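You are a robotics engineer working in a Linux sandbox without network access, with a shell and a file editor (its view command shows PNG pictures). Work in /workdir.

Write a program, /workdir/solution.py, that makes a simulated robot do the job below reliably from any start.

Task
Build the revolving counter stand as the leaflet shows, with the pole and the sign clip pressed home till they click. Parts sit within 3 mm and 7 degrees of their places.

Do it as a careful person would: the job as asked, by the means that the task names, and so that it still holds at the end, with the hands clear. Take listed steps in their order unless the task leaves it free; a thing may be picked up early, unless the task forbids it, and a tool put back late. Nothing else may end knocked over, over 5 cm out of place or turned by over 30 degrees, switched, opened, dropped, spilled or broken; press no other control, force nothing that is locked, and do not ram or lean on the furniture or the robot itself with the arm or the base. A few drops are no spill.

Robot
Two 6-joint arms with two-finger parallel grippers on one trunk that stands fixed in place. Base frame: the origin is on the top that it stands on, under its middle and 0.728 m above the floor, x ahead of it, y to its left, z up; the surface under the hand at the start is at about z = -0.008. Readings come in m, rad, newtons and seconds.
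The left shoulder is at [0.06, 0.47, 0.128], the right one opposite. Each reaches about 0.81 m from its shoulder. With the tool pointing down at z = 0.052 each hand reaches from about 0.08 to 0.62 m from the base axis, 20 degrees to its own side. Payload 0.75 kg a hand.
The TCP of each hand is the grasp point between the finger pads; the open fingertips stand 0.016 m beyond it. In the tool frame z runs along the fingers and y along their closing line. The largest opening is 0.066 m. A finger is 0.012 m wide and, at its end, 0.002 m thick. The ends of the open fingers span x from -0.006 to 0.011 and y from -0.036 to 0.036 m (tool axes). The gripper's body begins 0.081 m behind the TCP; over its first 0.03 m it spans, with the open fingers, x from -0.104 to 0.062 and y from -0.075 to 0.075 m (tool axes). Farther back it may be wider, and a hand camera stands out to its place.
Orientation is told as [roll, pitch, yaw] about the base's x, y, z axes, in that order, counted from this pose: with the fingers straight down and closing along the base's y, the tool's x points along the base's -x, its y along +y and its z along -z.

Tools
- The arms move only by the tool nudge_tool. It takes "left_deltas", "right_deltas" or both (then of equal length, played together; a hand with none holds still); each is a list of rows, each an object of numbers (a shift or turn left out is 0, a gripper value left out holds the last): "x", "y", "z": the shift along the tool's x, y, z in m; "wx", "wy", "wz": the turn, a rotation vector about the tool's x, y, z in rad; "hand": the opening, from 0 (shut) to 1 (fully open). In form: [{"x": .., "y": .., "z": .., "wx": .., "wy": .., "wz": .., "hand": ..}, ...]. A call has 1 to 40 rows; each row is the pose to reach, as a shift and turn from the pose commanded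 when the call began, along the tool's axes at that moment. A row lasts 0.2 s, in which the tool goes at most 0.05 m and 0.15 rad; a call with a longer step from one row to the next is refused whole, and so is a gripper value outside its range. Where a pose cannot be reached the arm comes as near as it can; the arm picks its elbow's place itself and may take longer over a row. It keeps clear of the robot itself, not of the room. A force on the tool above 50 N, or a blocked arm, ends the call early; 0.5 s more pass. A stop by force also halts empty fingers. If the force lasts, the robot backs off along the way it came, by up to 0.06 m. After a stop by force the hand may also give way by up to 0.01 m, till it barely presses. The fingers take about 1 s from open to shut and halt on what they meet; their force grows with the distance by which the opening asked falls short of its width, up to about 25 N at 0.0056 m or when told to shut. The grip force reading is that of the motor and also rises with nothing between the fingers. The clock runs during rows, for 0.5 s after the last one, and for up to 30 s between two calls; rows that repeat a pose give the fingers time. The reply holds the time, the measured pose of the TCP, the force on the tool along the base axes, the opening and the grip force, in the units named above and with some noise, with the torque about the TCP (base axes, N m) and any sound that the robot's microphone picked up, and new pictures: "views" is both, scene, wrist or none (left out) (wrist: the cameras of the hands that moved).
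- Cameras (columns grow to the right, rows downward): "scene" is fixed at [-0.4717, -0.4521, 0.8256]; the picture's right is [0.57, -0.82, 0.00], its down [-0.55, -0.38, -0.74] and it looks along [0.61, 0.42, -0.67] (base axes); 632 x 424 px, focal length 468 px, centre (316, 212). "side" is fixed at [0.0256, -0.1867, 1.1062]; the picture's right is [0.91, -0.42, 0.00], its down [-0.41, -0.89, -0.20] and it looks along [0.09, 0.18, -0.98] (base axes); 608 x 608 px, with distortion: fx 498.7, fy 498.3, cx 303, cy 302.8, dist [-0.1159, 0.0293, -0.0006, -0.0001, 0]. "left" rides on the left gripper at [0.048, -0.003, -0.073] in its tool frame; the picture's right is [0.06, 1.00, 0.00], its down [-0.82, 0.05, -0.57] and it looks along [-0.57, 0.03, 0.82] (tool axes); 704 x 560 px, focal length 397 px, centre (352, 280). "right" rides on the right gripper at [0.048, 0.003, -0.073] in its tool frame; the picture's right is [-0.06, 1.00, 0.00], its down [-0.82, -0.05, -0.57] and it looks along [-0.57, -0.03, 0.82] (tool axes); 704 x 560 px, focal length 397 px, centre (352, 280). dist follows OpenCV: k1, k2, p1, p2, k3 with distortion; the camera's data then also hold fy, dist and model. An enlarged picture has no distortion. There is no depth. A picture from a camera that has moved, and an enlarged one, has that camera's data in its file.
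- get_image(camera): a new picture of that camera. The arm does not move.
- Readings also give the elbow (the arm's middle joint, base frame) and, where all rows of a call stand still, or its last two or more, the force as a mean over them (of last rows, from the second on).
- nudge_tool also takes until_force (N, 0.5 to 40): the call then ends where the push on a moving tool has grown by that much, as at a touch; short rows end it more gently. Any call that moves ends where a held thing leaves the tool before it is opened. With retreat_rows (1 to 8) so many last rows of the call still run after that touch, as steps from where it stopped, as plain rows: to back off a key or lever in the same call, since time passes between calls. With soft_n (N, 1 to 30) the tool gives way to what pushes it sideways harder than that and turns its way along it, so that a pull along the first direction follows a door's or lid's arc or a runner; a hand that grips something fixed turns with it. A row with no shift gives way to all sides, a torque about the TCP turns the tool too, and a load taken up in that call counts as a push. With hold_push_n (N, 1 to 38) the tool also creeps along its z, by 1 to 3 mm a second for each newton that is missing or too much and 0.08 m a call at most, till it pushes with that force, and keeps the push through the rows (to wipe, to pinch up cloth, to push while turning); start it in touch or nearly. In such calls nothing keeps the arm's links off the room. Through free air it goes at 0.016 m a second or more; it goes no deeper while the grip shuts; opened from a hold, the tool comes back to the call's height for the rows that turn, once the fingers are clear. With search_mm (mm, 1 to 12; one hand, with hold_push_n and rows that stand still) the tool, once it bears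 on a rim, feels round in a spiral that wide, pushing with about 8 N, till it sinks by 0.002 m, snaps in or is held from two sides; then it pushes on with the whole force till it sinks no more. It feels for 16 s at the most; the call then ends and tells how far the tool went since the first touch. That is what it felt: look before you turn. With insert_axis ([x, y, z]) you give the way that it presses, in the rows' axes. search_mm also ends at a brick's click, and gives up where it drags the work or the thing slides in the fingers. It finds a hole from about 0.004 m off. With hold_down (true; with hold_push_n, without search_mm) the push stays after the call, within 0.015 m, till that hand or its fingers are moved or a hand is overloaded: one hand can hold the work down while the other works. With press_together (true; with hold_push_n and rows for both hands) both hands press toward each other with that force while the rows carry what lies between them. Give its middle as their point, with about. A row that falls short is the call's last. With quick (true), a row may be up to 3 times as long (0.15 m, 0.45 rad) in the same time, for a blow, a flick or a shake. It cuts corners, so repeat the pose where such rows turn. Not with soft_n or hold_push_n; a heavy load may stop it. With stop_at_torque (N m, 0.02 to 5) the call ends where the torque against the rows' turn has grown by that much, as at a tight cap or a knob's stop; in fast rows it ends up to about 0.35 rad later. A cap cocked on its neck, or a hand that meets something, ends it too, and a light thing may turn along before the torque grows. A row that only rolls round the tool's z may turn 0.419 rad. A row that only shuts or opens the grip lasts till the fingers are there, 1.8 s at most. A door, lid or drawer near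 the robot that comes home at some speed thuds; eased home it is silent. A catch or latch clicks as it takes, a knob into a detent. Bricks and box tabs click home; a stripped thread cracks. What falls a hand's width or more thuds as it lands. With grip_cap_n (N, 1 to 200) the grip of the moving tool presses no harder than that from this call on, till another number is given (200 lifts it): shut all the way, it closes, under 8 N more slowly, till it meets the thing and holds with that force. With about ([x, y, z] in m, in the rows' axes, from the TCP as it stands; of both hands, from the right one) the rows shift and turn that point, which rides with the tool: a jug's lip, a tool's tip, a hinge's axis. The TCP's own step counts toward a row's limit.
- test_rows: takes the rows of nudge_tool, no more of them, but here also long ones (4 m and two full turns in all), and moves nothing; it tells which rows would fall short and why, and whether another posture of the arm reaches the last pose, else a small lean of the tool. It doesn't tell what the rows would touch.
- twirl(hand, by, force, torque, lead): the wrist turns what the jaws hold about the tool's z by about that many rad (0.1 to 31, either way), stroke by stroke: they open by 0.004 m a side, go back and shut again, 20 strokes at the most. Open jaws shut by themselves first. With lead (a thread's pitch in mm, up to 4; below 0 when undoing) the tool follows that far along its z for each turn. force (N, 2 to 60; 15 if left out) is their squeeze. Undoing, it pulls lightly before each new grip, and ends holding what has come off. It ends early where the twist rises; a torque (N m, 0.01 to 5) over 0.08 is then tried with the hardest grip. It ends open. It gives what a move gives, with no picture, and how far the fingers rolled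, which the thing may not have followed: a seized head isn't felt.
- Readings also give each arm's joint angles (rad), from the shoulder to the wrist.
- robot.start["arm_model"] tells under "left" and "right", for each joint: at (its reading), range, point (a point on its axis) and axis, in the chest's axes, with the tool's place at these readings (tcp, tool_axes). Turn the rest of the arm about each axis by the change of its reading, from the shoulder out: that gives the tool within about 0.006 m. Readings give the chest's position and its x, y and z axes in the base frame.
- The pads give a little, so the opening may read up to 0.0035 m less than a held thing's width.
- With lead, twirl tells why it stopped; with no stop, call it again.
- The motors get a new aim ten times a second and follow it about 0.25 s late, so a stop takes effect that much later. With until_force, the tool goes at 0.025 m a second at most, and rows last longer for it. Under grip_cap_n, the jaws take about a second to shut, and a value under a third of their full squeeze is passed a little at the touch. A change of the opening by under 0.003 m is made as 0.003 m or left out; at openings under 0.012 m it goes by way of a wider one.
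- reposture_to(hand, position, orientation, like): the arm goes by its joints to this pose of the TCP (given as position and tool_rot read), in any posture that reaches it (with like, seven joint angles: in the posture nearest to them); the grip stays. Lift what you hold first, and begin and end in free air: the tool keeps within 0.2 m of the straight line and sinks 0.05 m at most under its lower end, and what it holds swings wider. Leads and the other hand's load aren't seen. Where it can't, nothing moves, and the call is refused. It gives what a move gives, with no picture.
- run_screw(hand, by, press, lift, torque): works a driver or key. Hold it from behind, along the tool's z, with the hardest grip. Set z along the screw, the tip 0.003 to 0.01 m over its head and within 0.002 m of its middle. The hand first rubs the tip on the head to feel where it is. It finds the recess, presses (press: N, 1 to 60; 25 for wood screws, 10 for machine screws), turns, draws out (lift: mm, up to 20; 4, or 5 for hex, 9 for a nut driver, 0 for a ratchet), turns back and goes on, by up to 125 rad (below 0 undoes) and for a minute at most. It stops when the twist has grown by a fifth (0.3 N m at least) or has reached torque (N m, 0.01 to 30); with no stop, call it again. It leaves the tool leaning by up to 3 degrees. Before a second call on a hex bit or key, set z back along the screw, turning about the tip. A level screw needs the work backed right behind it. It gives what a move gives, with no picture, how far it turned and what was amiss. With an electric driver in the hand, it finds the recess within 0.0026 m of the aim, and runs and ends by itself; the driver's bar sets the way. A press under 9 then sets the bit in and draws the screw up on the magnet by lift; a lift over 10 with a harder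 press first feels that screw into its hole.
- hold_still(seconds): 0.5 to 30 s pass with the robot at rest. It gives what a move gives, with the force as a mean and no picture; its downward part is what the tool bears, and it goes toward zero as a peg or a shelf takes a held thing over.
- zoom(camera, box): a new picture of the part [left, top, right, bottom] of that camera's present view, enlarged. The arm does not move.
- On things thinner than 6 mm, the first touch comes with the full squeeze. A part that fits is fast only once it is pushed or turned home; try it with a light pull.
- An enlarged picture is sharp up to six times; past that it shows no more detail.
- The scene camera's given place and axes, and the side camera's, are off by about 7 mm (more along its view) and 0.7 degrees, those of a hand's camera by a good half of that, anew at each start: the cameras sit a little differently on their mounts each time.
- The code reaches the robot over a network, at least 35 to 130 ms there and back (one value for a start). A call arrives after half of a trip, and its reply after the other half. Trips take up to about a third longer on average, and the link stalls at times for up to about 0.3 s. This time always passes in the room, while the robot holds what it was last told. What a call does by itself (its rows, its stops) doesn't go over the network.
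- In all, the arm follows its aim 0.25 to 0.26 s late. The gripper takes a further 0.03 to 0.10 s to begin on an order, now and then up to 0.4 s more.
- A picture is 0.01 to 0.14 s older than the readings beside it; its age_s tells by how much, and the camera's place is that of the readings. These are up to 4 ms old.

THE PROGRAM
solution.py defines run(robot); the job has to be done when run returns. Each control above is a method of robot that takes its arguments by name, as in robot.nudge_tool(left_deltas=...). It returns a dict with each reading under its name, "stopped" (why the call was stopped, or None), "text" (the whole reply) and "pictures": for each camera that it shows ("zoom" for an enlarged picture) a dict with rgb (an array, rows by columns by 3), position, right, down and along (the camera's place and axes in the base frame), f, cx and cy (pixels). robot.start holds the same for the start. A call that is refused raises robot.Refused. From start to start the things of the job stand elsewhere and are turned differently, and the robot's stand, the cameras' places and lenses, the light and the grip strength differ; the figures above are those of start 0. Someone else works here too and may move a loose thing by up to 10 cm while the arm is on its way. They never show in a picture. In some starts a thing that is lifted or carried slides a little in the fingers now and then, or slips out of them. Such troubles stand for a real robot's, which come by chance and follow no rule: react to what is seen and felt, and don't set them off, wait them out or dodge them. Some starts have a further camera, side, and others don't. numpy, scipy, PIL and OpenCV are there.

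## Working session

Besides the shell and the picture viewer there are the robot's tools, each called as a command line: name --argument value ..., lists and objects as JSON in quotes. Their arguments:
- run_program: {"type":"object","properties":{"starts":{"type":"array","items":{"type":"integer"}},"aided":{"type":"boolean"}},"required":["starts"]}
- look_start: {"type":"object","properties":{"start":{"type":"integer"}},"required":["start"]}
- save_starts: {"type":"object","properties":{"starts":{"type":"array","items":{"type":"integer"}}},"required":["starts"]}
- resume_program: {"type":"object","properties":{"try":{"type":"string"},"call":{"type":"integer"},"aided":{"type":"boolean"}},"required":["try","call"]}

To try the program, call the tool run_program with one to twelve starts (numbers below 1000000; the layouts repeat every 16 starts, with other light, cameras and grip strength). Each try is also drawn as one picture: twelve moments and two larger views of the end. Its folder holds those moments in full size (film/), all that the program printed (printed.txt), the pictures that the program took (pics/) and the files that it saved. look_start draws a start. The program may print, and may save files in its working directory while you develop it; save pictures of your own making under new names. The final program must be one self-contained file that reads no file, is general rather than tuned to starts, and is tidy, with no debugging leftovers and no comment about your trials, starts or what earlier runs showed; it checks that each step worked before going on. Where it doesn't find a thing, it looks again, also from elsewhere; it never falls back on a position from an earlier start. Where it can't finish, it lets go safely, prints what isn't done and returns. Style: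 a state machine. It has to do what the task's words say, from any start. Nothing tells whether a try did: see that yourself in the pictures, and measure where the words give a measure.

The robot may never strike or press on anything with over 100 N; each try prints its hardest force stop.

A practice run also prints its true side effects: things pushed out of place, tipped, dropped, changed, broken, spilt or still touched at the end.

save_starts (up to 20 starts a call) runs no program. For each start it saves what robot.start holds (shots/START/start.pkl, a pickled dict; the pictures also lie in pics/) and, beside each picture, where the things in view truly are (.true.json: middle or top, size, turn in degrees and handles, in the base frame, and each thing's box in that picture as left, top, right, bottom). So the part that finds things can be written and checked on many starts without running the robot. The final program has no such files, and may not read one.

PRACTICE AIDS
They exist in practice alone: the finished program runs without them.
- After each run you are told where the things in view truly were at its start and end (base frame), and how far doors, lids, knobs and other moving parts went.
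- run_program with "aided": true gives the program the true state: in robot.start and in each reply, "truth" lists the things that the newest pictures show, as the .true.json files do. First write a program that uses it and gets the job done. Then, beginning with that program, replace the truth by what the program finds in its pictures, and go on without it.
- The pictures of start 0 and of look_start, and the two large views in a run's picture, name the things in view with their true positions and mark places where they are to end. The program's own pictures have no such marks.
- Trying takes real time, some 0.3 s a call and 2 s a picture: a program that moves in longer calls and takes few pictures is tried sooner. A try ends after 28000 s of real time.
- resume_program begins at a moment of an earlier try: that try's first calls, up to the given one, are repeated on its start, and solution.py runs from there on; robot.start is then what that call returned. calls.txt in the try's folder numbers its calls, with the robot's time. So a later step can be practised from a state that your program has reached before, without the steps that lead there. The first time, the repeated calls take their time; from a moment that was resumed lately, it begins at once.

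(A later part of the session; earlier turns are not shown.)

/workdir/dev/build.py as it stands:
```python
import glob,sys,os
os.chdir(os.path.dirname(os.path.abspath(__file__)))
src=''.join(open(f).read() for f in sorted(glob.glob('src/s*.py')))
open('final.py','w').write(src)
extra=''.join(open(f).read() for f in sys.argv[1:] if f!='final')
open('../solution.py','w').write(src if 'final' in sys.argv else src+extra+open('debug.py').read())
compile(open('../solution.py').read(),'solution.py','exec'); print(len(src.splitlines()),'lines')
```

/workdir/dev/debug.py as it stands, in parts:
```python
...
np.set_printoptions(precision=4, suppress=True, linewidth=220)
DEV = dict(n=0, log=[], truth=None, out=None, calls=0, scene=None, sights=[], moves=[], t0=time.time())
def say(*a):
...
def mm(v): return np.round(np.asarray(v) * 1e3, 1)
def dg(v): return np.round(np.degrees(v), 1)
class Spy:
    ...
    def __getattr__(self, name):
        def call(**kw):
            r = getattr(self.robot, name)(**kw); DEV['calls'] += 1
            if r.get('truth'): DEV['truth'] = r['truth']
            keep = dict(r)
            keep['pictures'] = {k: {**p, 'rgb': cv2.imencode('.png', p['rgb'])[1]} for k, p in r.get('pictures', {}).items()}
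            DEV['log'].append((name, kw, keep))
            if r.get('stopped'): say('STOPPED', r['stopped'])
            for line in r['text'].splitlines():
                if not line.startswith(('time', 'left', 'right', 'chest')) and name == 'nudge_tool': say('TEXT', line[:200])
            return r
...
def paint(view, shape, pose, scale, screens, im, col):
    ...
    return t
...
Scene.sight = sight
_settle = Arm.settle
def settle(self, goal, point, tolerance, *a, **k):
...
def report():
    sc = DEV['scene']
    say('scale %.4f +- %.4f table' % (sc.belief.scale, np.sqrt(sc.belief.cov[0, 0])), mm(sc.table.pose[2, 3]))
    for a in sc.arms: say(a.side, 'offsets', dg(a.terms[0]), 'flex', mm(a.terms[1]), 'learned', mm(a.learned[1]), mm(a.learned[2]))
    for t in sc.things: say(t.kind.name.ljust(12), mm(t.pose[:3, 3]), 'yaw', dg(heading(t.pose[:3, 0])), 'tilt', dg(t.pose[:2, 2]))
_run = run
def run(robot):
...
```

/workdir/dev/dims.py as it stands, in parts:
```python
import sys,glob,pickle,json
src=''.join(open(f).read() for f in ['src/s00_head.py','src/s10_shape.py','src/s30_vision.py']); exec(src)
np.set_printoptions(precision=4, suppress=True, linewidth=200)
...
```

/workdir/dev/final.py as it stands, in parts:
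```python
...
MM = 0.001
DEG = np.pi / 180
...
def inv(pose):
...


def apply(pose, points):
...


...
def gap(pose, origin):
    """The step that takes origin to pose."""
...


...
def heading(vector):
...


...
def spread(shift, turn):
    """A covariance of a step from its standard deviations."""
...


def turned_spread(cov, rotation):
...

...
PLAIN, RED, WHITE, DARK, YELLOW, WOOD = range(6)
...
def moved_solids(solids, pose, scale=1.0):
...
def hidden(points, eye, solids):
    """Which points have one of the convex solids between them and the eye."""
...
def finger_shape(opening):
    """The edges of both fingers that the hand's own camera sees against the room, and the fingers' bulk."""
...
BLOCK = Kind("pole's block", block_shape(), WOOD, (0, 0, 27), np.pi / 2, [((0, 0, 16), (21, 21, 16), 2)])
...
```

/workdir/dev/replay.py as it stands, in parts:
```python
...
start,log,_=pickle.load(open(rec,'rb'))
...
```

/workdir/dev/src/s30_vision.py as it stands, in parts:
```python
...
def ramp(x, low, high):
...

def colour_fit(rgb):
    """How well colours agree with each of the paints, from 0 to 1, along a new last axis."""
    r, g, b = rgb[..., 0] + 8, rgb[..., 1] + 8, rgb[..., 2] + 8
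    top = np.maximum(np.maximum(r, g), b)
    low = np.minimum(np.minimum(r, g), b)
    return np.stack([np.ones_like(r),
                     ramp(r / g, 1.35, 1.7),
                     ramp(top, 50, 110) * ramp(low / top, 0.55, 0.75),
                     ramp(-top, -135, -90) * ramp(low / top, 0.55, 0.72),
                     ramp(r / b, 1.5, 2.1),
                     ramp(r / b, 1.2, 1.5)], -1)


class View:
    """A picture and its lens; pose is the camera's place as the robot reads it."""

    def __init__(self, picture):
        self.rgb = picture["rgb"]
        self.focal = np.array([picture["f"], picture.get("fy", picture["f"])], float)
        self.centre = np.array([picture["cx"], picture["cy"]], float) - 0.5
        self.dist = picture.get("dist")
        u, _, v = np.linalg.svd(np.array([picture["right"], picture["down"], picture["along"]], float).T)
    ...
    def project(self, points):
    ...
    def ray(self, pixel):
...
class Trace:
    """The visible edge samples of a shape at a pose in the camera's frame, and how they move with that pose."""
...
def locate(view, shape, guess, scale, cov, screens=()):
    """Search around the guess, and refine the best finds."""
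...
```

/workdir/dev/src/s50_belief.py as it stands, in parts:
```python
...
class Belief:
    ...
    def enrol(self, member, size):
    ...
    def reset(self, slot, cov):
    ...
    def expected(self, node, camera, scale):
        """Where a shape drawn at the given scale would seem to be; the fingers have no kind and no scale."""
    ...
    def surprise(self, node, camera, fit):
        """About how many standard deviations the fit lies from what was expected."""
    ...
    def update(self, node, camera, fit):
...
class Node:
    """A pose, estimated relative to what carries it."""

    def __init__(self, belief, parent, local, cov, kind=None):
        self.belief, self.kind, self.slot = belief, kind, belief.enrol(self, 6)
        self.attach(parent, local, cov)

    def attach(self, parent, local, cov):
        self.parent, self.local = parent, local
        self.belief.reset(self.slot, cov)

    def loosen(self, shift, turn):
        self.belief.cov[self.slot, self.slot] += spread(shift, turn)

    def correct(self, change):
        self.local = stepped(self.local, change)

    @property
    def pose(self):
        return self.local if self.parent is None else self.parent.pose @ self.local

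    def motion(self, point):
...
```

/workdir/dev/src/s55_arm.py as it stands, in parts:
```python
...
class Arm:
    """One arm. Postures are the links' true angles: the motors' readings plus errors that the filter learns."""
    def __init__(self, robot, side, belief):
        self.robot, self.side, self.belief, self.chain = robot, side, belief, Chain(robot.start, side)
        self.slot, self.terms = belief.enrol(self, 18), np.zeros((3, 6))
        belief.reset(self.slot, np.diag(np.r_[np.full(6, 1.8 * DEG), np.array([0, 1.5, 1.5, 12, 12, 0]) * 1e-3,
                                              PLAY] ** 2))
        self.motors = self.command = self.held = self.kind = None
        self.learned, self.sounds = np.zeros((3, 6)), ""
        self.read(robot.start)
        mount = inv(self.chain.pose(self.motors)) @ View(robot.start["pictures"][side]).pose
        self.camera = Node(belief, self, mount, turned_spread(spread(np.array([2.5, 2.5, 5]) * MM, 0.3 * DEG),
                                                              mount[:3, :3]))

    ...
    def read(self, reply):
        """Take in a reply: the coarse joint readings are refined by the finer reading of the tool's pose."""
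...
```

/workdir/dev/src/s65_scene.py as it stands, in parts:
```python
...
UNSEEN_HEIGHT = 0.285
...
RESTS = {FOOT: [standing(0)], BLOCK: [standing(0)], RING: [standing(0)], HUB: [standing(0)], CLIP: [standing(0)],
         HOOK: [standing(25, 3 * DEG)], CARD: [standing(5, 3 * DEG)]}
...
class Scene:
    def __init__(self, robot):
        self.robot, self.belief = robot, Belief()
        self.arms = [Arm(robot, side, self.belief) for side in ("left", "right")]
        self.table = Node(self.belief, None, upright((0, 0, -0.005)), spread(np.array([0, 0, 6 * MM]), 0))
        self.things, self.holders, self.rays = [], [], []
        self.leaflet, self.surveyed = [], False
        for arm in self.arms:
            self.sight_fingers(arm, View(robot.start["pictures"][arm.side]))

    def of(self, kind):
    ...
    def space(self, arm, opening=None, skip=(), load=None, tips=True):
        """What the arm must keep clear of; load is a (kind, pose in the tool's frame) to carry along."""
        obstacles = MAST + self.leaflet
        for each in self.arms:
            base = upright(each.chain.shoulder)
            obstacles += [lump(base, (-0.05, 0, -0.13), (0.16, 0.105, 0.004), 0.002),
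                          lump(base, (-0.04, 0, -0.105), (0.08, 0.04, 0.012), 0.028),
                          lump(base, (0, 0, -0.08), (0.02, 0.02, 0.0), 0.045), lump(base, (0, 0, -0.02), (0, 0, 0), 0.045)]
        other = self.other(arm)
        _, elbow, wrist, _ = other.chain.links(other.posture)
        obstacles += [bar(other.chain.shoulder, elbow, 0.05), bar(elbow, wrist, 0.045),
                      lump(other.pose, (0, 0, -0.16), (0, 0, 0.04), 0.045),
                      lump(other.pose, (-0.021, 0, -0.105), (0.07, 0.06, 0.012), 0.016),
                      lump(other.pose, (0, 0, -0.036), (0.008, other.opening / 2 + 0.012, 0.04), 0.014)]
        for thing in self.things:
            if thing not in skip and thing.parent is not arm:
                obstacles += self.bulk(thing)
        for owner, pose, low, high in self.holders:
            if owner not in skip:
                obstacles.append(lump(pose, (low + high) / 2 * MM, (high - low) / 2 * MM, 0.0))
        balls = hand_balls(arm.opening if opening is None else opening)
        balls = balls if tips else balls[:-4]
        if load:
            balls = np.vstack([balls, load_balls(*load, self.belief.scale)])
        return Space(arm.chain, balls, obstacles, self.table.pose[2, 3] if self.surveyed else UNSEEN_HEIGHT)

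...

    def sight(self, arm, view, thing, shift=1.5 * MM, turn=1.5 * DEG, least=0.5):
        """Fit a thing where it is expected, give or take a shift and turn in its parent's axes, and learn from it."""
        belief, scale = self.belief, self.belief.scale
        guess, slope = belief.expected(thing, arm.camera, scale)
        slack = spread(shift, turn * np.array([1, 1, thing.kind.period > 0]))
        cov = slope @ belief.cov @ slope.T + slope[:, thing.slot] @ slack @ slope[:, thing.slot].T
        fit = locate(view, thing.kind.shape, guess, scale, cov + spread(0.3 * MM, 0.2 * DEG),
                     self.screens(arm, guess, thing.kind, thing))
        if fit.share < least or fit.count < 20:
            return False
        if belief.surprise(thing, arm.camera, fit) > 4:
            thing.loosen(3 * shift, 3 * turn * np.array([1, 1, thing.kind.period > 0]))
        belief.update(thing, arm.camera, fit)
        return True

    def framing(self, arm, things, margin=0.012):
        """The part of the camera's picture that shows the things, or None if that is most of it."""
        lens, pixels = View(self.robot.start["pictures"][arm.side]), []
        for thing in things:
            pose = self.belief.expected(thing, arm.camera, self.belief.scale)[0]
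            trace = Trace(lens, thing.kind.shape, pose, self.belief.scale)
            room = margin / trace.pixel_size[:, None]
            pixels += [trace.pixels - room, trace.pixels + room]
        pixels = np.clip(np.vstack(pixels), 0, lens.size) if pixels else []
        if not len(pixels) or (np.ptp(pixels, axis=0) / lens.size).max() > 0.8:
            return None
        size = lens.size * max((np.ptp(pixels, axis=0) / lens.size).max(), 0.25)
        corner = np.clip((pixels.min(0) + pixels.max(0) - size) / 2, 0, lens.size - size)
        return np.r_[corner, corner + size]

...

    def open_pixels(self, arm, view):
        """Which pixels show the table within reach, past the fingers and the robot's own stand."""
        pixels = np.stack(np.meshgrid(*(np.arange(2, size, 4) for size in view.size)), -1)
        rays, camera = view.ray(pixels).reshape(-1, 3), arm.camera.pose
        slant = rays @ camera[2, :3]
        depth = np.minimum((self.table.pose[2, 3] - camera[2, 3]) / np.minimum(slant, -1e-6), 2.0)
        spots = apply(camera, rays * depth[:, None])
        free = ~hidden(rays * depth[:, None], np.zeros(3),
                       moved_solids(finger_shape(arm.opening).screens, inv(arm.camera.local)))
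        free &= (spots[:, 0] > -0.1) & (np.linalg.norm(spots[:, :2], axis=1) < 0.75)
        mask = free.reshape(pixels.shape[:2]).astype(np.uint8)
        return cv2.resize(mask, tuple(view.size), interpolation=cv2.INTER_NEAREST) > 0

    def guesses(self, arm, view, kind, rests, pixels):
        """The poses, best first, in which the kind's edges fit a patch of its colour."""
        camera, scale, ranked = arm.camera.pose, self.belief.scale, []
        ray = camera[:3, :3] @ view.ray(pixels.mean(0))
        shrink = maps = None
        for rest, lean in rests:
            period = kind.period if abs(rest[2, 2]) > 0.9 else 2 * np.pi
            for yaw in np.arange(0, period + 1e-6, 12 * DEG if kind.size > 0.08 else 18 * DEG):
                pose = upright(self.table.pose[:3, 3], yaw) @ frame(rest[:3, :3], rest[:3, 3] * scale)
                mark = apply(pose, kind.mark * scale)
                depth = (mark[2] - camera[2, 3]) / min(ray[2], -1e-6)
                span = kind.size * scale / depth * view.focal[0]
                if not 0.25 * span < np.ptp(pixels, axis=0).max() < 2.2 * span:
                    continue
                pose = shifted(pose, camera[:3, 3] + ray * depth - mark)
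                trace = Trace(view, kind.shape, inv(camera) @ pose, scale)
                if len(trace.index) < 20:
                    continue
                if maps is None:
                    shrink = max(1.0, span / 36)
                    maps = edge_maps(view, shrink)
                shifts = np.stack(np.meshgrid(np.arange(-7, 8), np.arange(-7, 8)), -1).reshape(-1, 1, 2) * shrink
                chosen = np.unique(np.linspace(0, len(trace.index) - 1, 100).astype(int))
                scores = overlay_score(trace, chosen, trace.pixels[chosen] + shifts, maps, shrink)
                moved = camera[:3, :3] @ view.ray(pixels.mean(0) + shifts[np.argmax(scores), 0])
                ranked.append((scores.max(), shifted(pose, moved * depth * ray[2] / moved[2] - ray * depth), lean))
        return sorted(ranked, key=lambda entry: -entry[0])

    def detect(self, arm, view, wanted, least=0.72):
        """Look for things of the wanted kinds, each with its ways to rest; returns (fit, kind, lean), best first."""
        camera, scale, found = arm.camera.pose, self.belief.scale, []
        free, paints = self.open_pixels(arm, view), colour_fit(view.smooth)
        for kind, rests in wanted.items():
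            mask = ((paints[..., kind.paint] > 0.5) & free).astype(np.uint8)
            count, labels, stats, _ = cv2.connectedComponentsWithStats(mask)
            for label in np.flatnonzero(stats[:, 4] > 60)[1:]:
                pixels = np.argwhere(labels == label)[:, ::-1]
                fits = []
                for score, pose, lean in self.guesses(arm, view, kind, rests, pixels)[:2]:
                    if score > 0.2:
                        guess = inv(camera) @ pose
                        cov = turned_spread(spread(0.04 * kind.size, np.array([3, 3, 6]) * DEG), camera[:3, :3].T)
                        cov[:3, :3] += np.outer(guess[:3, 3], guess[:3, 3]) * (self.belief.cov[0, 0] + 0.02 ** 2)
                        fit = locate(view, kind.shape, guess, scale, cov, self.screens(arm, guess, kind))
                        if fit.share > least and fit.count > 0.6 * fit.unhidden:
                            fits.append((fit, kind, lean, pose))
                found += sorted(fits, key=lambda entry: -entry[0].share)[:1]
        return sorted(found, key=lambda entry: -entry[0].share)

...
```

View /workdir/dev/m.png

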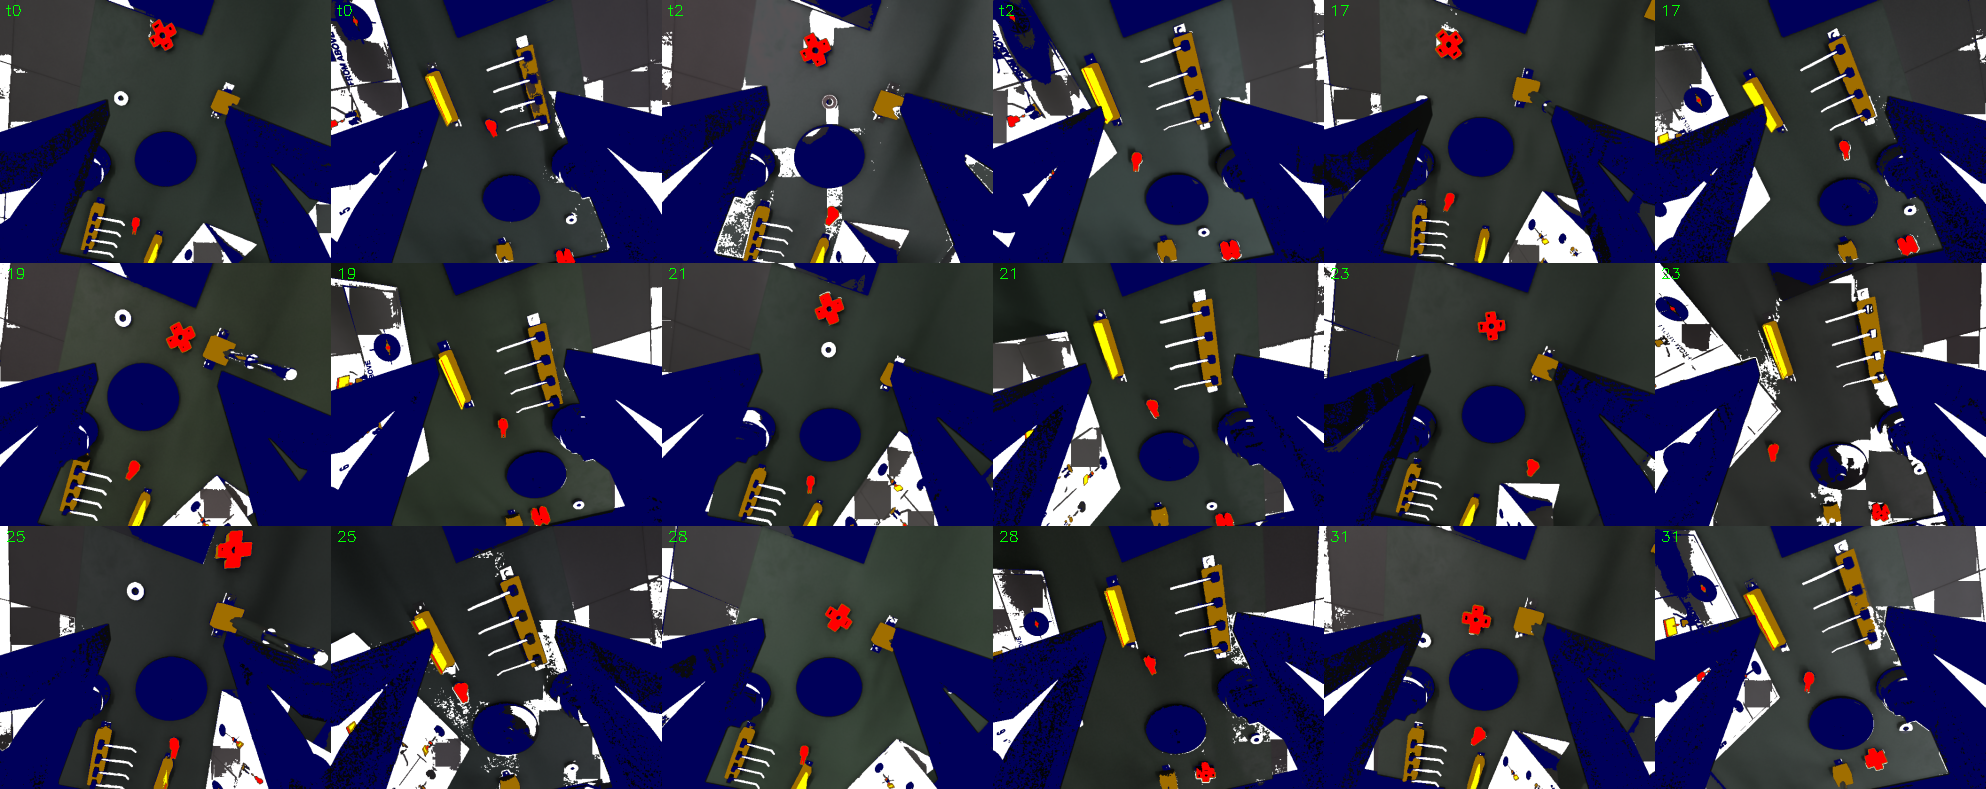

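```bash
cd /workdir/dev; python3 - <<'E'
s=open('src/s30_vision.py').read()
a=s.index('def colour_fit'); b=s.index('class View')
s=s[:a]+'''def colour_fit(rgb):
    """How well colours agree with each of the paints, from 0 to 1, along a new last axis."""
    r, g, b = rgb[..., 0] + 8, rgb[..., 1] + 8, rgb[..., 2] + 8
    top = np.maximum(np.maximum(r, g), b)
    low = np.minimum(np.minimum(r, g), b)
    return np.stack([np.ones_like(r),
                     ramp(r / g, 1.35, 1.8),
                     ramp(top, 50, 110) * ramp(low / top, 0.55, 0.75),
                     ramp(-top, -135, -90) * ramp(low / top, 0.55, 0.72),
                     ramp(g / b, 1.5, 2.1) * ramp(g / r, 0.5, 0.62),
                     ramp(r / b, 1.15, 1.45) * ramp(g / r, 0.5, 0.6) * ramp(r / g, 0.95, 1.05)], -1)


'''+s[b:]
open('src/s30_vision.py','w').write(s)

s=open('src/s50_belief.py').read()
s=s.replace('''    """A pose, estimated relative to what carries it."""

    def __init__(self, belief, parent, local, cov, kind=None):
        self.belief, self.kind, self.slot = belief, kind, belief.enrol(self, 6)
        self.attach(parent, local, cov)

    def attach(self, parent, local, cov):
        self.parent, self.local = parent, local
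        self.belief.reset(self.slot, cov)

    def loosen(self, shift, turn):
        self.belief.cov[self.slot, self.slot] += spread(shift, turn)
''','''    """A pose, estimated relative to what carries it; slack tells how it may have stirred there unseen."""

    def __init__(self, belief, kind, parent, local, cov, slack=None):
        self.belief, self.kind, self.slot = belief, kind, belief.enrol(self, 6)
        self.attach(parent, local, cov, slack)

    def attach(self, parent, local, cov, slack=None):
        self.parent, self.local, self.slack = parent, local, cov if slack is None else slack
        self.belief.reset(self.slot, cov)

    def loosen(self, times=1.0):
        self.belief.cov[self.slot, self.slot] += self.slack * times ** 2
''')
open('src/s50_belief.py','w').write(s)

s=open('src/s55_arm.py').read()
s=s.replace('''        self.camera = Node(belief, self, mount, turned_spread(spread(np.array([2.5, 2.5, 5]) * MM, 0.3 * DEG),
                                                              mount[:3, :3]))''','''        doubt = turned_spread(spread(np.array([2.5, 2.5, 5]) * MM, 0.3 * DEG), mount[:3, :3])
        self.camera = Node(belief, None, self, mount, doubt)''')
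open('src/s55_arm.py','w').write(s)

s=open('src/s65_scene.py').read()
s=s.replace("self.table = Node(self.belief, None, upright","self.table = Node(self.belief, None, None, upright")
s=s.replace('''        self.things, self.holders, self.rays = [], [], []
        self.leaflet, self.surveyed = [], False
''','''        self.things, self.holders, self.leaflet, self.paper = [], [], [], []
''')
s=s.replace("self.table.pose[2, 3] if self.surveyed else UNSEEN_HEIGHT","self.table.pose[2, 3] if self.leaflet else UNSEEN_HEIGHT")
a=s.index('    def sight(self'); b=s.index('    def framing')
s=s[:a]+'''    def sight(self, arm, view, thing, stir=1.0, least=0.5):
        """Fit a thing where it is expected, give or take so many times its slack, and learn from it."""
        belief, scale = self.belief, self.belief.scale
        guess, slope = belief.expected(thing, arm.camera, scale)
        cov = slope @ belief.cov @ slope.T + slope[:, thing.slot] @ thing.slack @ slope[:, thing.slot].T * stir ** 2
        fit = locate(view, thing.kind.shape, guess, scale, cov + spread(0.3 * MM, 0.2 * DEG),
                     self.screens(arm, guess, thing.kind, thing))
        if fit.share < least or fit.count < 20:
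            return False
        if belief.surprise(thing, arm.camera, fit) > 3.5:
            thing.loosen(2 * stir)
        belief.update(thing, arm.camera, fit)
        return True

'''+s[b:]
a=s.index('    def open_pixels'); b=s.index('    def guesses')
s=s[:a]+'''    def patches(self, arm, view):
        """Maps of the picture: what lies open on the table near the hand, bare table, and the fit of each paint."""
        pixels = np.stack(np.meshgrid(*(np.arange(2, size, 4) for size in view.size)), -1)
        rays, camera = view.ray(pixels).reshape(-1, 3), arm.camera.pose
        rays *= np.minimum((self.table.pose[2, 3] - camera[2, 3]) / np.minimum(rays @ camera[2, :3], -1e-6), 2)[:, None]
        spots = apply(camera, rays)
        clear = ~hidden(rays, np.zeros(3), moved_solids(finger_shape(arm.opening).screens, inv(arm.camera.local)))
        near = clear & (spots[:, 0] > -0.14) & (np.linalg.norm(rays, axis=1) < 0.62)
        middle = clear & (np.abs(spots[:, 0] - 0.16) < 0.18) & (np.abs(spots[:, 1]) < 0.36)
        clear, near, middle = (cv2.resize(mask.reshape(pixels.shape[:2]).astype(np.uint8), tuple(view.size),
                                          interpolation=cv2.INTER_NEAREST) > 0 for mask in (clear, near, middle))
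        level = np.log(view.smooth + 8)
        hue = level[..., [0, 2]] - level[..., 1:2]
        green = middle & (hue.max(2) < 0.03) & (np.abs(hue.mean(2) + 0.22) < 0.16) & (level[..., 1] > 4.2)
        hue -= np.median(hue[green], 0) if green.any() else -0.2
        bare = (np.linalg.norm(hue, axis=2) < 0.07) & clear
        sums = cv2.GaussianBlur(np.dstack([level[::4, ::4, 1], np.ones(bare[::4, ::4].shape)]) * bare[::4, ::4, None],
                                (0, 0), 9)
        shine = level[..., 1] - cv2.resize((sums[..., 0] + 5e-4) / (sums[..., 1] + 1e-4), tuple(view.size))
        paints = colour_fit(view.smooth)
        grey = ramp(hue.mean(2), 0.04, 0.1) * ramp(-np.abs(hue - 0.18).max(2), -0.3, -0.22)
        paints[..., WHITE] = grey * ramp(shine + hue.mean(2), 0.1, 0.35)
        paints[..., DARK] = grey * ramp(-shine, 0.05, 0.45)
        return clear, near, bare, paints

'''+s[b:]
a=s.index('    def detect')
s=s[:a]+'''    def overlap(self, view, kind, fit, screens, patch, bare):
        """How much of a patch the fitted shape covers, times how much of that shape is not bare table."""
        outline = np.vstack([Trace(view, kind.shape, fit.pose, fit.scale).pixels, np.argwhere(patch)[:, ::-1]])
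        spans = [np.linspace(low, high, 48).round().astype(int) for low, high in zip(outline.min(0), outline.max(0))]
        pixels = np.stack(np.meshgrid(*spans), -1).reshape(-1, 2)
        rays = view.ray(pixels)
        inside = hidden(rays, np.zeros(3), moved_solids(kind.shape.solids, fit.pose, fit.scale))
        shown = inside & ~hidden(rays * fit.pose[2, 3], np.zeros(3), screens)
        widened = cv2.dilate(inside.reshape(48, 48).astype(np.uint8), np.ones((3, 3), np.uint8)).ravel() > 0
        patch, bare = patch[pixels[:, 1], pixels[:, 0]], bare[pixels[:, 1], pixels[:, 0]]
        return (patch & widened).sum() / (patch.sum() + 1) * (shown & ~bare).sum() / (shown.sum() + 1)

    def detect(self, arm, view, wanted):
        """Look for things of the wanted kinds, each with its ways to rest; returns the finds, best first."""
        camera, scale, found = arm.camera.pose, self.belief.scale, []
        clear, near, bare, paints = self.patches(arm, view)
        for kind, rests in wanted.items():
            for strictness in (0.3, 0.7):
                _, labels, stats, _ = cv2.connectedComponentsWithStats(np.uint8((paints[..., kind.paint] > strictness) & clear))
                for label in 1 + np.flatnonzero(stats[1:, 4] > 60):
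                    patch = labels == label
                    if near[patch].mean() < 0.9 or any(entry[2] is kind and entry[5][patch].mean() > 0.5 for entry in found):
                        continue
                    for score, pose, lean in self.guesses(arm, view, kind, rests, np.argwhere(patch)[:, ::-1])[:2]:
                        if score < 0.2:
                            continue
                        guess = inv(camera) @ pose
                        cov = turned_spread(spread(0.04 * kind.size, np.array([3, 3, 6]) * DEG), camera[:3, :3].T)
                        cov[:3, :3] += np.outer(guess[:3, 3], guess[:3, 3]) * (self.belief.cov[0, 0] + 0.02 ** 2)
                        screens = self.screens(arm, guess, kind)
                        fit = locate(view, kind.shape, guess, scale, cov, screens)
                        if fit.share > 0.65 and fit.count > 0.6 * fit.unhidden:
                            merit = fit.share * self.overlap(view, kind, fit, screens, patch, bare)
                            if merit > 0.5:
                                found.append((merit, fit, kind, lean, pose, patch))
        return [entry[1:5] for entry in sorted(found, key=lambda entry: -entry[0])]

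    def resting(self, pose, kind, lean):
        """The attachment of a thing that rests on the table at about this pose."""
        yaw = kind.period > 0 or abs(pose[2, 2]) < 0.9
        lift = 6 * MM if kind is BLOCK else 1.5 * MM if lean else 0.15 * MM
        return (self.table, inv(self.table.pose) @ pose,
                spread(np.array([0.05, 0.05, lift]), np.array([lean + 0.1 * DEG] * 2 + [10 * DEG * yaw])),
                spread(np.array([2 * MM, 2 * MM, 0.1 * lift]), np.array([lean / 2] * 2 + [3 * DEG * yaw])))

    def crowded(self, pose, kind):
        spot = apply(pose, kind.mark)
        return any(np.linalg.norm((apply(thing.pose, thing.kind.mark) - spot)[:2]) < 0.028 for thing in self.things)

    def take_stock(self, arm, view, counts):
        """Sight all that is known in a wide picture, and add what is still missing of the counts per kind."""
        for thing in sorted(self.things, key=lambda each: -each.kind.size):
            if thing.kind is not BLOCK and np.linalg.norm(gap(thing.pose, arm.camera.pose)[:3]) < 0.6:
                self.sight(arm, view, thing, least=0.65)
        for kind in counts:
            if len(self.of(kind)) < counts[kind]:
                for fit, _, lean, pose in self.detect(arm, view, {kind: RESTS[kind]}):
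                    if len(self.of(kind)) < counts[kind] and not self.crowded(pose, kind):
                        thing = Node(self.belief, kind, *self.resting(pose, kind, lean))
                        self.belief.update(thing, arm.camera, fit)
                        self.things.append(thing)
'''
open('src/s65_scene.py','w').write(s)
s=open('debug.py').read()
s=s.replace("_settle = Arm.settle","""_overlap = Scene.overlap
def overlap(self, view, kind, fit, *a):
    o = _overlap(self, view, kind, fit, *a); say('   v%03d' % DEV['n'], 'candidate', kind.name, 'share %.2f overlap %.2f' % (fit.share, o), 'px', view.project(fit.pose[:3, 3]).round()); return o
Scene.overlap = overlap
_patches = Scene.patches
def patches(self, arm, view):
    r = _patches(self, arm, view); o = (view.rgb[..., ::-1] * 0.35).astype(np.uint8); o[r[2]] = (0, 90, 0)
    for k, c in ((DARK, (120, 0, 0)), (WOOD, (0, 110, 160)), (WHITE, (255, 255, 255)), (RED, (0, 0, 255)), (YELLOW, (0, 255, 255))): o[(r[3][..., k] > 0.3) & r[0]] = c
    o[~r[1]] //= 2
    if not hasattr(view, 'im'): DEV['n'] += 1; view.im = view.rgb[..., ::-1].copy(); view.name = 'v%03d.jpg' % DEV['n']
    cv2.imwrite('p' + view.name[1:], o); return r
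Scene.patches = patches
_settle = Arm.settle""")
a=s.index("    for t in sc.things: say(t.kind.name"); b=s.index("_run = run")
s=s[:a]+'''    for t in sc.things: say(t.kind.name.ljust(12), mm(t.pose[:3, 3]), 'yaw', dg(heading(t.pose[:3, 0])), 'tilt', dg(t.pose[:2, 2]), 'off', versus(t))
NAMES = {'foot': ('cast stand foot', 25, 0), 'bearing ring': ('bearing ring', 6, 0), 'hub': ('hook hub', 13, 0), 'hook': ('display hook', 1.6, 42.3), 'sign card': ('sign card', 32.9, 0),
         'pole': ('stand pole', 125, 0), 'sign clip': ('sign clip', 18.6, 0), "pole's block": ('stand pole', 130, 0)}
def versus(t):
    name, z, x = NAMES[t.kind.name]; c = apply(t.pose, np.array([x, 0, z]) * MM * t.belief.scale)
    d = [c - e['centre'] for e in DEV['seen'] if e['name'] == name]
    return mm(min(d, key=np.linalg.norm)) if d else None
'''+s[b:]
s=s.replace("if r.get('truth'): DEV['truth'] = r['truth']","""if r.get('truth'):
                DEV['truth'] = r['truth']; names = {e['name'] for e in r['truth']}
                DEV['seen'] = [e for e in DEV['seen'] if e['name'] not in names or (e['name'] == 'display hook' and min(np.linalg.norm(np.subtract(e['centre'], f['centre'])) for f in r['truth']) > 0.02)] + list(r['truth'])""")
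s=s.replace("DEV = dict(n=0,","DEV = dict(seen=[], n=0,")
open('debug.py','w').write(s)
E
python3 build.py; cat > rall.sh <<'E'
cd /workdir/dev
ls -d ../runs/01[12]_* | xargs -n1 basename | xargs -P2 -n1 python3 replay.py
for d in rp/01[12]_*; do echo $d; grep -A20 'scale' $d/log.txt | grep -v offsets | cut -c7-100 | sed 's/yaw.*tilt/t/; s/\[.*\] t/ t/' | tr '\n' ';' | sed 's/  */ /g'; echo; done
E
time bash rall.sh
```

```text
1337 lines
rp/011_start0
scale 0.9352 +- 0.0039 table -9.0;foot t [-0.1 0.1] off [ 2.1 2.4 -1.6];pole's block t [-0. 0.] off [-10.6 3.9 24.8];bearing ring t [0. 0.] off [ 0.6 0.3 -1.4];hook t [ 8.1 -0.8] off [ 1.6 2.7 -5.3];sign clip t [-0. 0.] off [ 5. 1.1 -1.7];hub t [ 0. -0.] off [-1.2 1.2 -1.8];hook t [9. 0.6] off [ 1.8 1.4 -5.2];sign card t [-7.8 -1.2] off [ 6.8 0.4 -0.9];hook t [0.2 2. ] off [ 4. -0.1 -1.4];hook t [3.7 0.2] off [ 3.9 1.1 -2.4];real 30 s, cpu 30 s;
rp/011_start2
scale 1.0294 +- 0.0040 table -10.5;foot t [0.1 0.1] off [ 6.3 0.8 -2.7];pole's block t [-0. -0.] off [-4.7 0.5 22.6];bearing ring t [-0. 0.] off [ 6.4 1.4 -3.4];hook t [ 8.7 -1.5] off [ 1.4 1. -7.4];sign clip t [-0.1 0.1] off [ 6.3 -1.3 -3.5];hub t [ 0. -0.] off [ 7.8 2.4 -3.2];hook t [ 0.2 -0.2] off [ 3.3 -1.1 -2.3];hook t [4.5 0.2] off [ 0.9 -3.7 -5.5];hook t [ 0.9 -0.4] off [ 2.6 -2.5 -3.2];real 32 s, cpu 32 s;
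rp/012_start17
scale 0.9689 +- 0.0040 table -11.4;foot t [0.1 0.1] off [-0.7 4.4 -3. ];pole's block t [-0. -0.] off [-9.7 4.3 24.2];bearing ring t [0. 0.] off [-1.5 3.2 -2.6];hook t [ 2.8 -1.2] off [-0. 5.4 -3.1];sign clip t [0. 0.] off [ 0.3 4.9 -3.6];hub t [0. 0.] off [-2.8 3.2 -2.8];hook t [ 0.7 -2.8] off [ 1. 4.4 -2.6];sign card t [-5.6 -0.1] off [ 4.6 4.1 -0.1];hook t [0.4 1.3] off [ 1. 3.1 -2.5];hook t [0.9 0.8] off [ 0.8 3.6 -2.8];real 27 s, cpu 28 s;
rp/012_start19
scale 0.9908 +- 0.0038 table -12.1;foot t [0.1 0.1] off [-2.8 0.3 -2.2];hook t [ 8.4 -1.8] off [-3.1 3.7 -7.3];hook t [ 2. -3.] off [-1.8 3.4 -4. ];sign clip t [-0.1 0. ] off [-0.7 2.4 -2.9];pole's block t [-0.1 0.1] off [-214.5 -412.7 -29.5];bearing ring t [ 0. -0.] off [-3.6 -0.6 -2.2];hub t [-0. -0.] off [-4.2 0.8 -2.2];hook t [ 1.8 -0.1] off [-1. 1.9 -4. ];sign card t [-3.8 -0.3] off [1. 2.8 0.8];hook t [1.2 1. ] off [-1.4 0.9 -3.1];real 37 s, cpu 36 s;
rp/012_start21
scale 0.9264 +- 0.0040 table -4.6;foot t [-0. 0.] off [-2.6 3.8 -1.4];pole's block t [-0. 0.] off [-12.7 3.8 22.8];bearing ring t [ 0. -0.] off [ 0.7 3.5 -1.1];hook t [ 5.7 -2. ] off [-5.2 7.1 -3.6];sign clip t [0. 0.] off [-3.8 3.2 -1.4];hub t [0. 0.] off [ 2. 3.3 -1.5];hook t [2.9 0.6] off [-5.8 5.2 -2.1];hook t [2. 1.7] off [-6. 4.6 -0.6];sign card t [-6.9 -0.5] off [-4.2 2.8 0.2];hook t [2.8 0.9] off [-6.9 4.5 -1.6];real 32 s, cpu 32 s;
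rp/012_start23
scale 0.9400 +- 0.0039 table -11.2;foot t [0.1 0. ] off [-2.1 3.1 -3.6];pole's block t [-0. 0.] off [-13.8 3.8 23.9];bearing ring t [0. 0.] off [-3.8 1.7 -2.6];hook t [2.6 0. ] off [-2.1 2.8 -4.1];sign clip t [-0.1 0. ] off [-0. 3.5 -2.9];hub t [ 0. -0.] off [-2.5 2.3 -3. ];hook t [2.7 1.5] off [-2. 2.3 -4.1];hook t [2.4 1. ] off [-1.7 0.5 -3.9];hook t [ 1.2 -0.7] off [-1.3 1.2 -3.5];sign card t [-4. -0.4] off [ 3.2 2.4 -1.1];real 40 s, cpu 40 s;
rp/012_start25
scale 1.0586 +- 0.0037 table -3.2;foot t [-0.1 0.2] off [ 7.3 3.4 -2.5];hook t [6.5 0.6] off [ 5.7 6.6 -5.9];sign clip t [-0.1 0. ] off [ 7.3 4.2 -2.7];pole's block t [0.1 0.1] off [-185.8 -450.1 -64.1];hub t [-0. -0.] off [ 5. 3.4 -2.4];bearing ring t [ 0. -0.] off [ 5.4 2.6 -1.8];hook t [5.3 1.5] off [ 6. 5.1 -4.2];hook t [ 0.7 -0.7] off [ 6.3 4.4 -2.6];sign card t [-6.6 -0.6] off [8.8 3.5 1.2];hook t [4.3 1.3] off [ 5.8 4.2 -4.4];real 34 s, cpu 34 s;
rp/012_start28
scale 0.9715 +- 0.0040 table -7.0;foot t [0.1 0. ] off [-2.2 -0.6 -5.6];pole's block t [-0. -0.] off [-14.5 -0.4 20. ];bearing ring t [0. 0.] off [-3.6 -2. -5.2];hub t [-0.1 0. ] off [-2. -1. -5.3];hook t [ 5.7 -0.1] off [-4.9 0.8 -9.4];sign clip t [0. 0.] off [-1.5 -1.5 -4.9];hook t [4. 0.3] off [-5.1 -0.5 -7.4];hook t [4.7 0.9] off [-5.4 -1.2 -7.9];hook t [-1.3 -0.1] off [-3.4 -3.1 -3.8];sign card t [ 2.7 -1.5] off [-0.4 -2.3 -4. ];real 31 s, cpu 30 s;
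rp/012_start31
scale 1.0348 +- 0.0040 table -9.3;foot t [0. 0.] off [ 0.4 -0.8 -4.2];pole's block t [-0. -0.] off [-7.2 0.5 21.4];bearing ring t [0. 0.] off [ 0. -1.7 -4.1];hub t [-0. 0.1] off [-0.1 -1. -4.9];hook t [5.8 0.4] off [ -1.2 1.7 -11.4];sign clip t [-0.1 0.1] off [ 1.7 -0.7 -4.3];sign card t [-5.1 -0.6] off [ 3.8 -1.7 -4.9];hook t [4.2 0.7] off [-0.3 -3. -6.8];hook t [ 3.5 -0.7] off [-0.2 -1.4 -5.6];hook t [ 6.5 -0.4] off [-0.7 -1.7 -9.5];real 30 s, cpu 45 s;
real	2m36.321s
user	4m55.471s
sys	0m12.891s
```

```bash
cd /workdir/dev/rp; grep -h "block" 011_start0/log.txt 012_start19/log.txt 012_start25/log.txt 012_start23/log.txt | cut -c1-170; grep -h card 011_start2/log.txt | cut -c1-150; python3 - <<'E'
import cv2,numpy as np
T=[]
for f,box in (('011_start0/v003.jpg',(440,0,704,210)),('012_start19/v003.jpg',(440,0,704,210)),('012_start19/v003.jpg',(150,270,414,480)),('012_start25/v003.jpg',(440,0,704,210)),('012_start25/v005.jpg',(220,30,484,240)),('012_start23/v003.jpg',(440,0,704,210)),('011_start2/v012.jpg',(100,80,364,290)),('011_start2/p012.jpg',(100,80,364,290))):
    im=cv2.imread(f); T.append(cv2.resize(im[box[1]:box[3],box[0]:box[2]],None,fx=1.7,fy=1.7,interpolation=cv2.INTER_CUBIC))
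cv2.imwrite('../m.png',np.vstack([np.hstack(T[:4]),np.hstack(T[4:])]))
E
```

```text
[  7]    v003 candidate pole's block share 0.93 overlap 0.96 px [517.  56.]
[  7]    v003 candidate pole's block share 0.93 overlap 0.96 px [517.  56.]
[  7]    v003 l pole's block share 0.93 n 135 surprise 4.5 moved [  2.2 -10.3 -32. ] [-0.5  0.3 -1.5] at [244.4 256.5  19.9] s 0.9262
[ 27] pole's block [255.5 252.9  18.2] yaw -0.6 tilt [-0.  0.] off [-10.6   3.9  24.8]
[  9]    v004 candidate pole's block share 0.66 overlap 0.81 px [201. 179.]
[  9]    v004 candidate pole's block share 0.66 overlap 0.81 px [201. 179.]
[  9]    v004 l pole's block share 0.66 n 163 surprise 5.1 moved [-6.1 -9.8 21.9] [-1.1 -0.7 -2.1] at [  34.9 -105.   -32.3] s 0.9707
[ 27] pole's block [  33.7 -111.8  -37.3] yaw 91.8 tilt [-0.1  0.1] off [-214.5 -412.7  -29.5]
[  9]    v004 candidate pole's block share 0.87 overlap 0.90 px [209. 188.]
[  9]    v004 candidate pole's block share 0.85 overlap 0.90 px [209. 188.]
[  9]    v004 l pole's block share 0.87 n 124 surprise 10.7 moved [-26.2 -25.9  55.3] [-0.4  0.1 -2.7] at [  64.3 -151.7  -55.8] s 1.0219
[ 27] pole's block [  66.1 -171.2  -63.7] yaw 2.6 tilt [0.1 0.1] off [-185.8 -450.1  -64.1]
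[  7]    v003 candidate pole's block share 0.92 overlap 0.94 px [485.  77.]
[  7]    v003 candidate pole's block share 0.92 overlap 0.94 px [485.  77.]
[  7]    v003 l pole's block share 0.92 n 135 surprise 4.4 moved [  3.1  -9.6 -31.2] [-0.6  0.   3.1] at [239.  238.2  19.1] s 0.9296
[ 27] pole's block [243.3 236.8  17.7] yaw 86.4 tilt [-0.  0.] off [-13.8   3.8  23.9]
[ 18]    v008 candidate sign card share 0.99 overlap 0.31 px [189.  45.]
[ 18]    v008 candidate sign card share 0.99 overlap 0.31 px [189.  46.]
[ 18]    v008 candidate sign card share 0.99 overlap 0.28 px [189.  46.]
[ 18]    v008 candidate sign card share 0.99 overlap 0.28 px [189.  45.]
[ 22]    v010 candidate sign card share 0.89 overlap 0.42 px [321. 118.]
[ 22]    v010 candidate sign card share 0.87 overlap 0.39 px [314. 119.]
[ 22]    v010 candidate sign card share 0.88 overlap 0.43 px [319. 118.]
[ 22]    v010 candidate sign card share 0.89 overlap 0.37 px [301. 120.]
```

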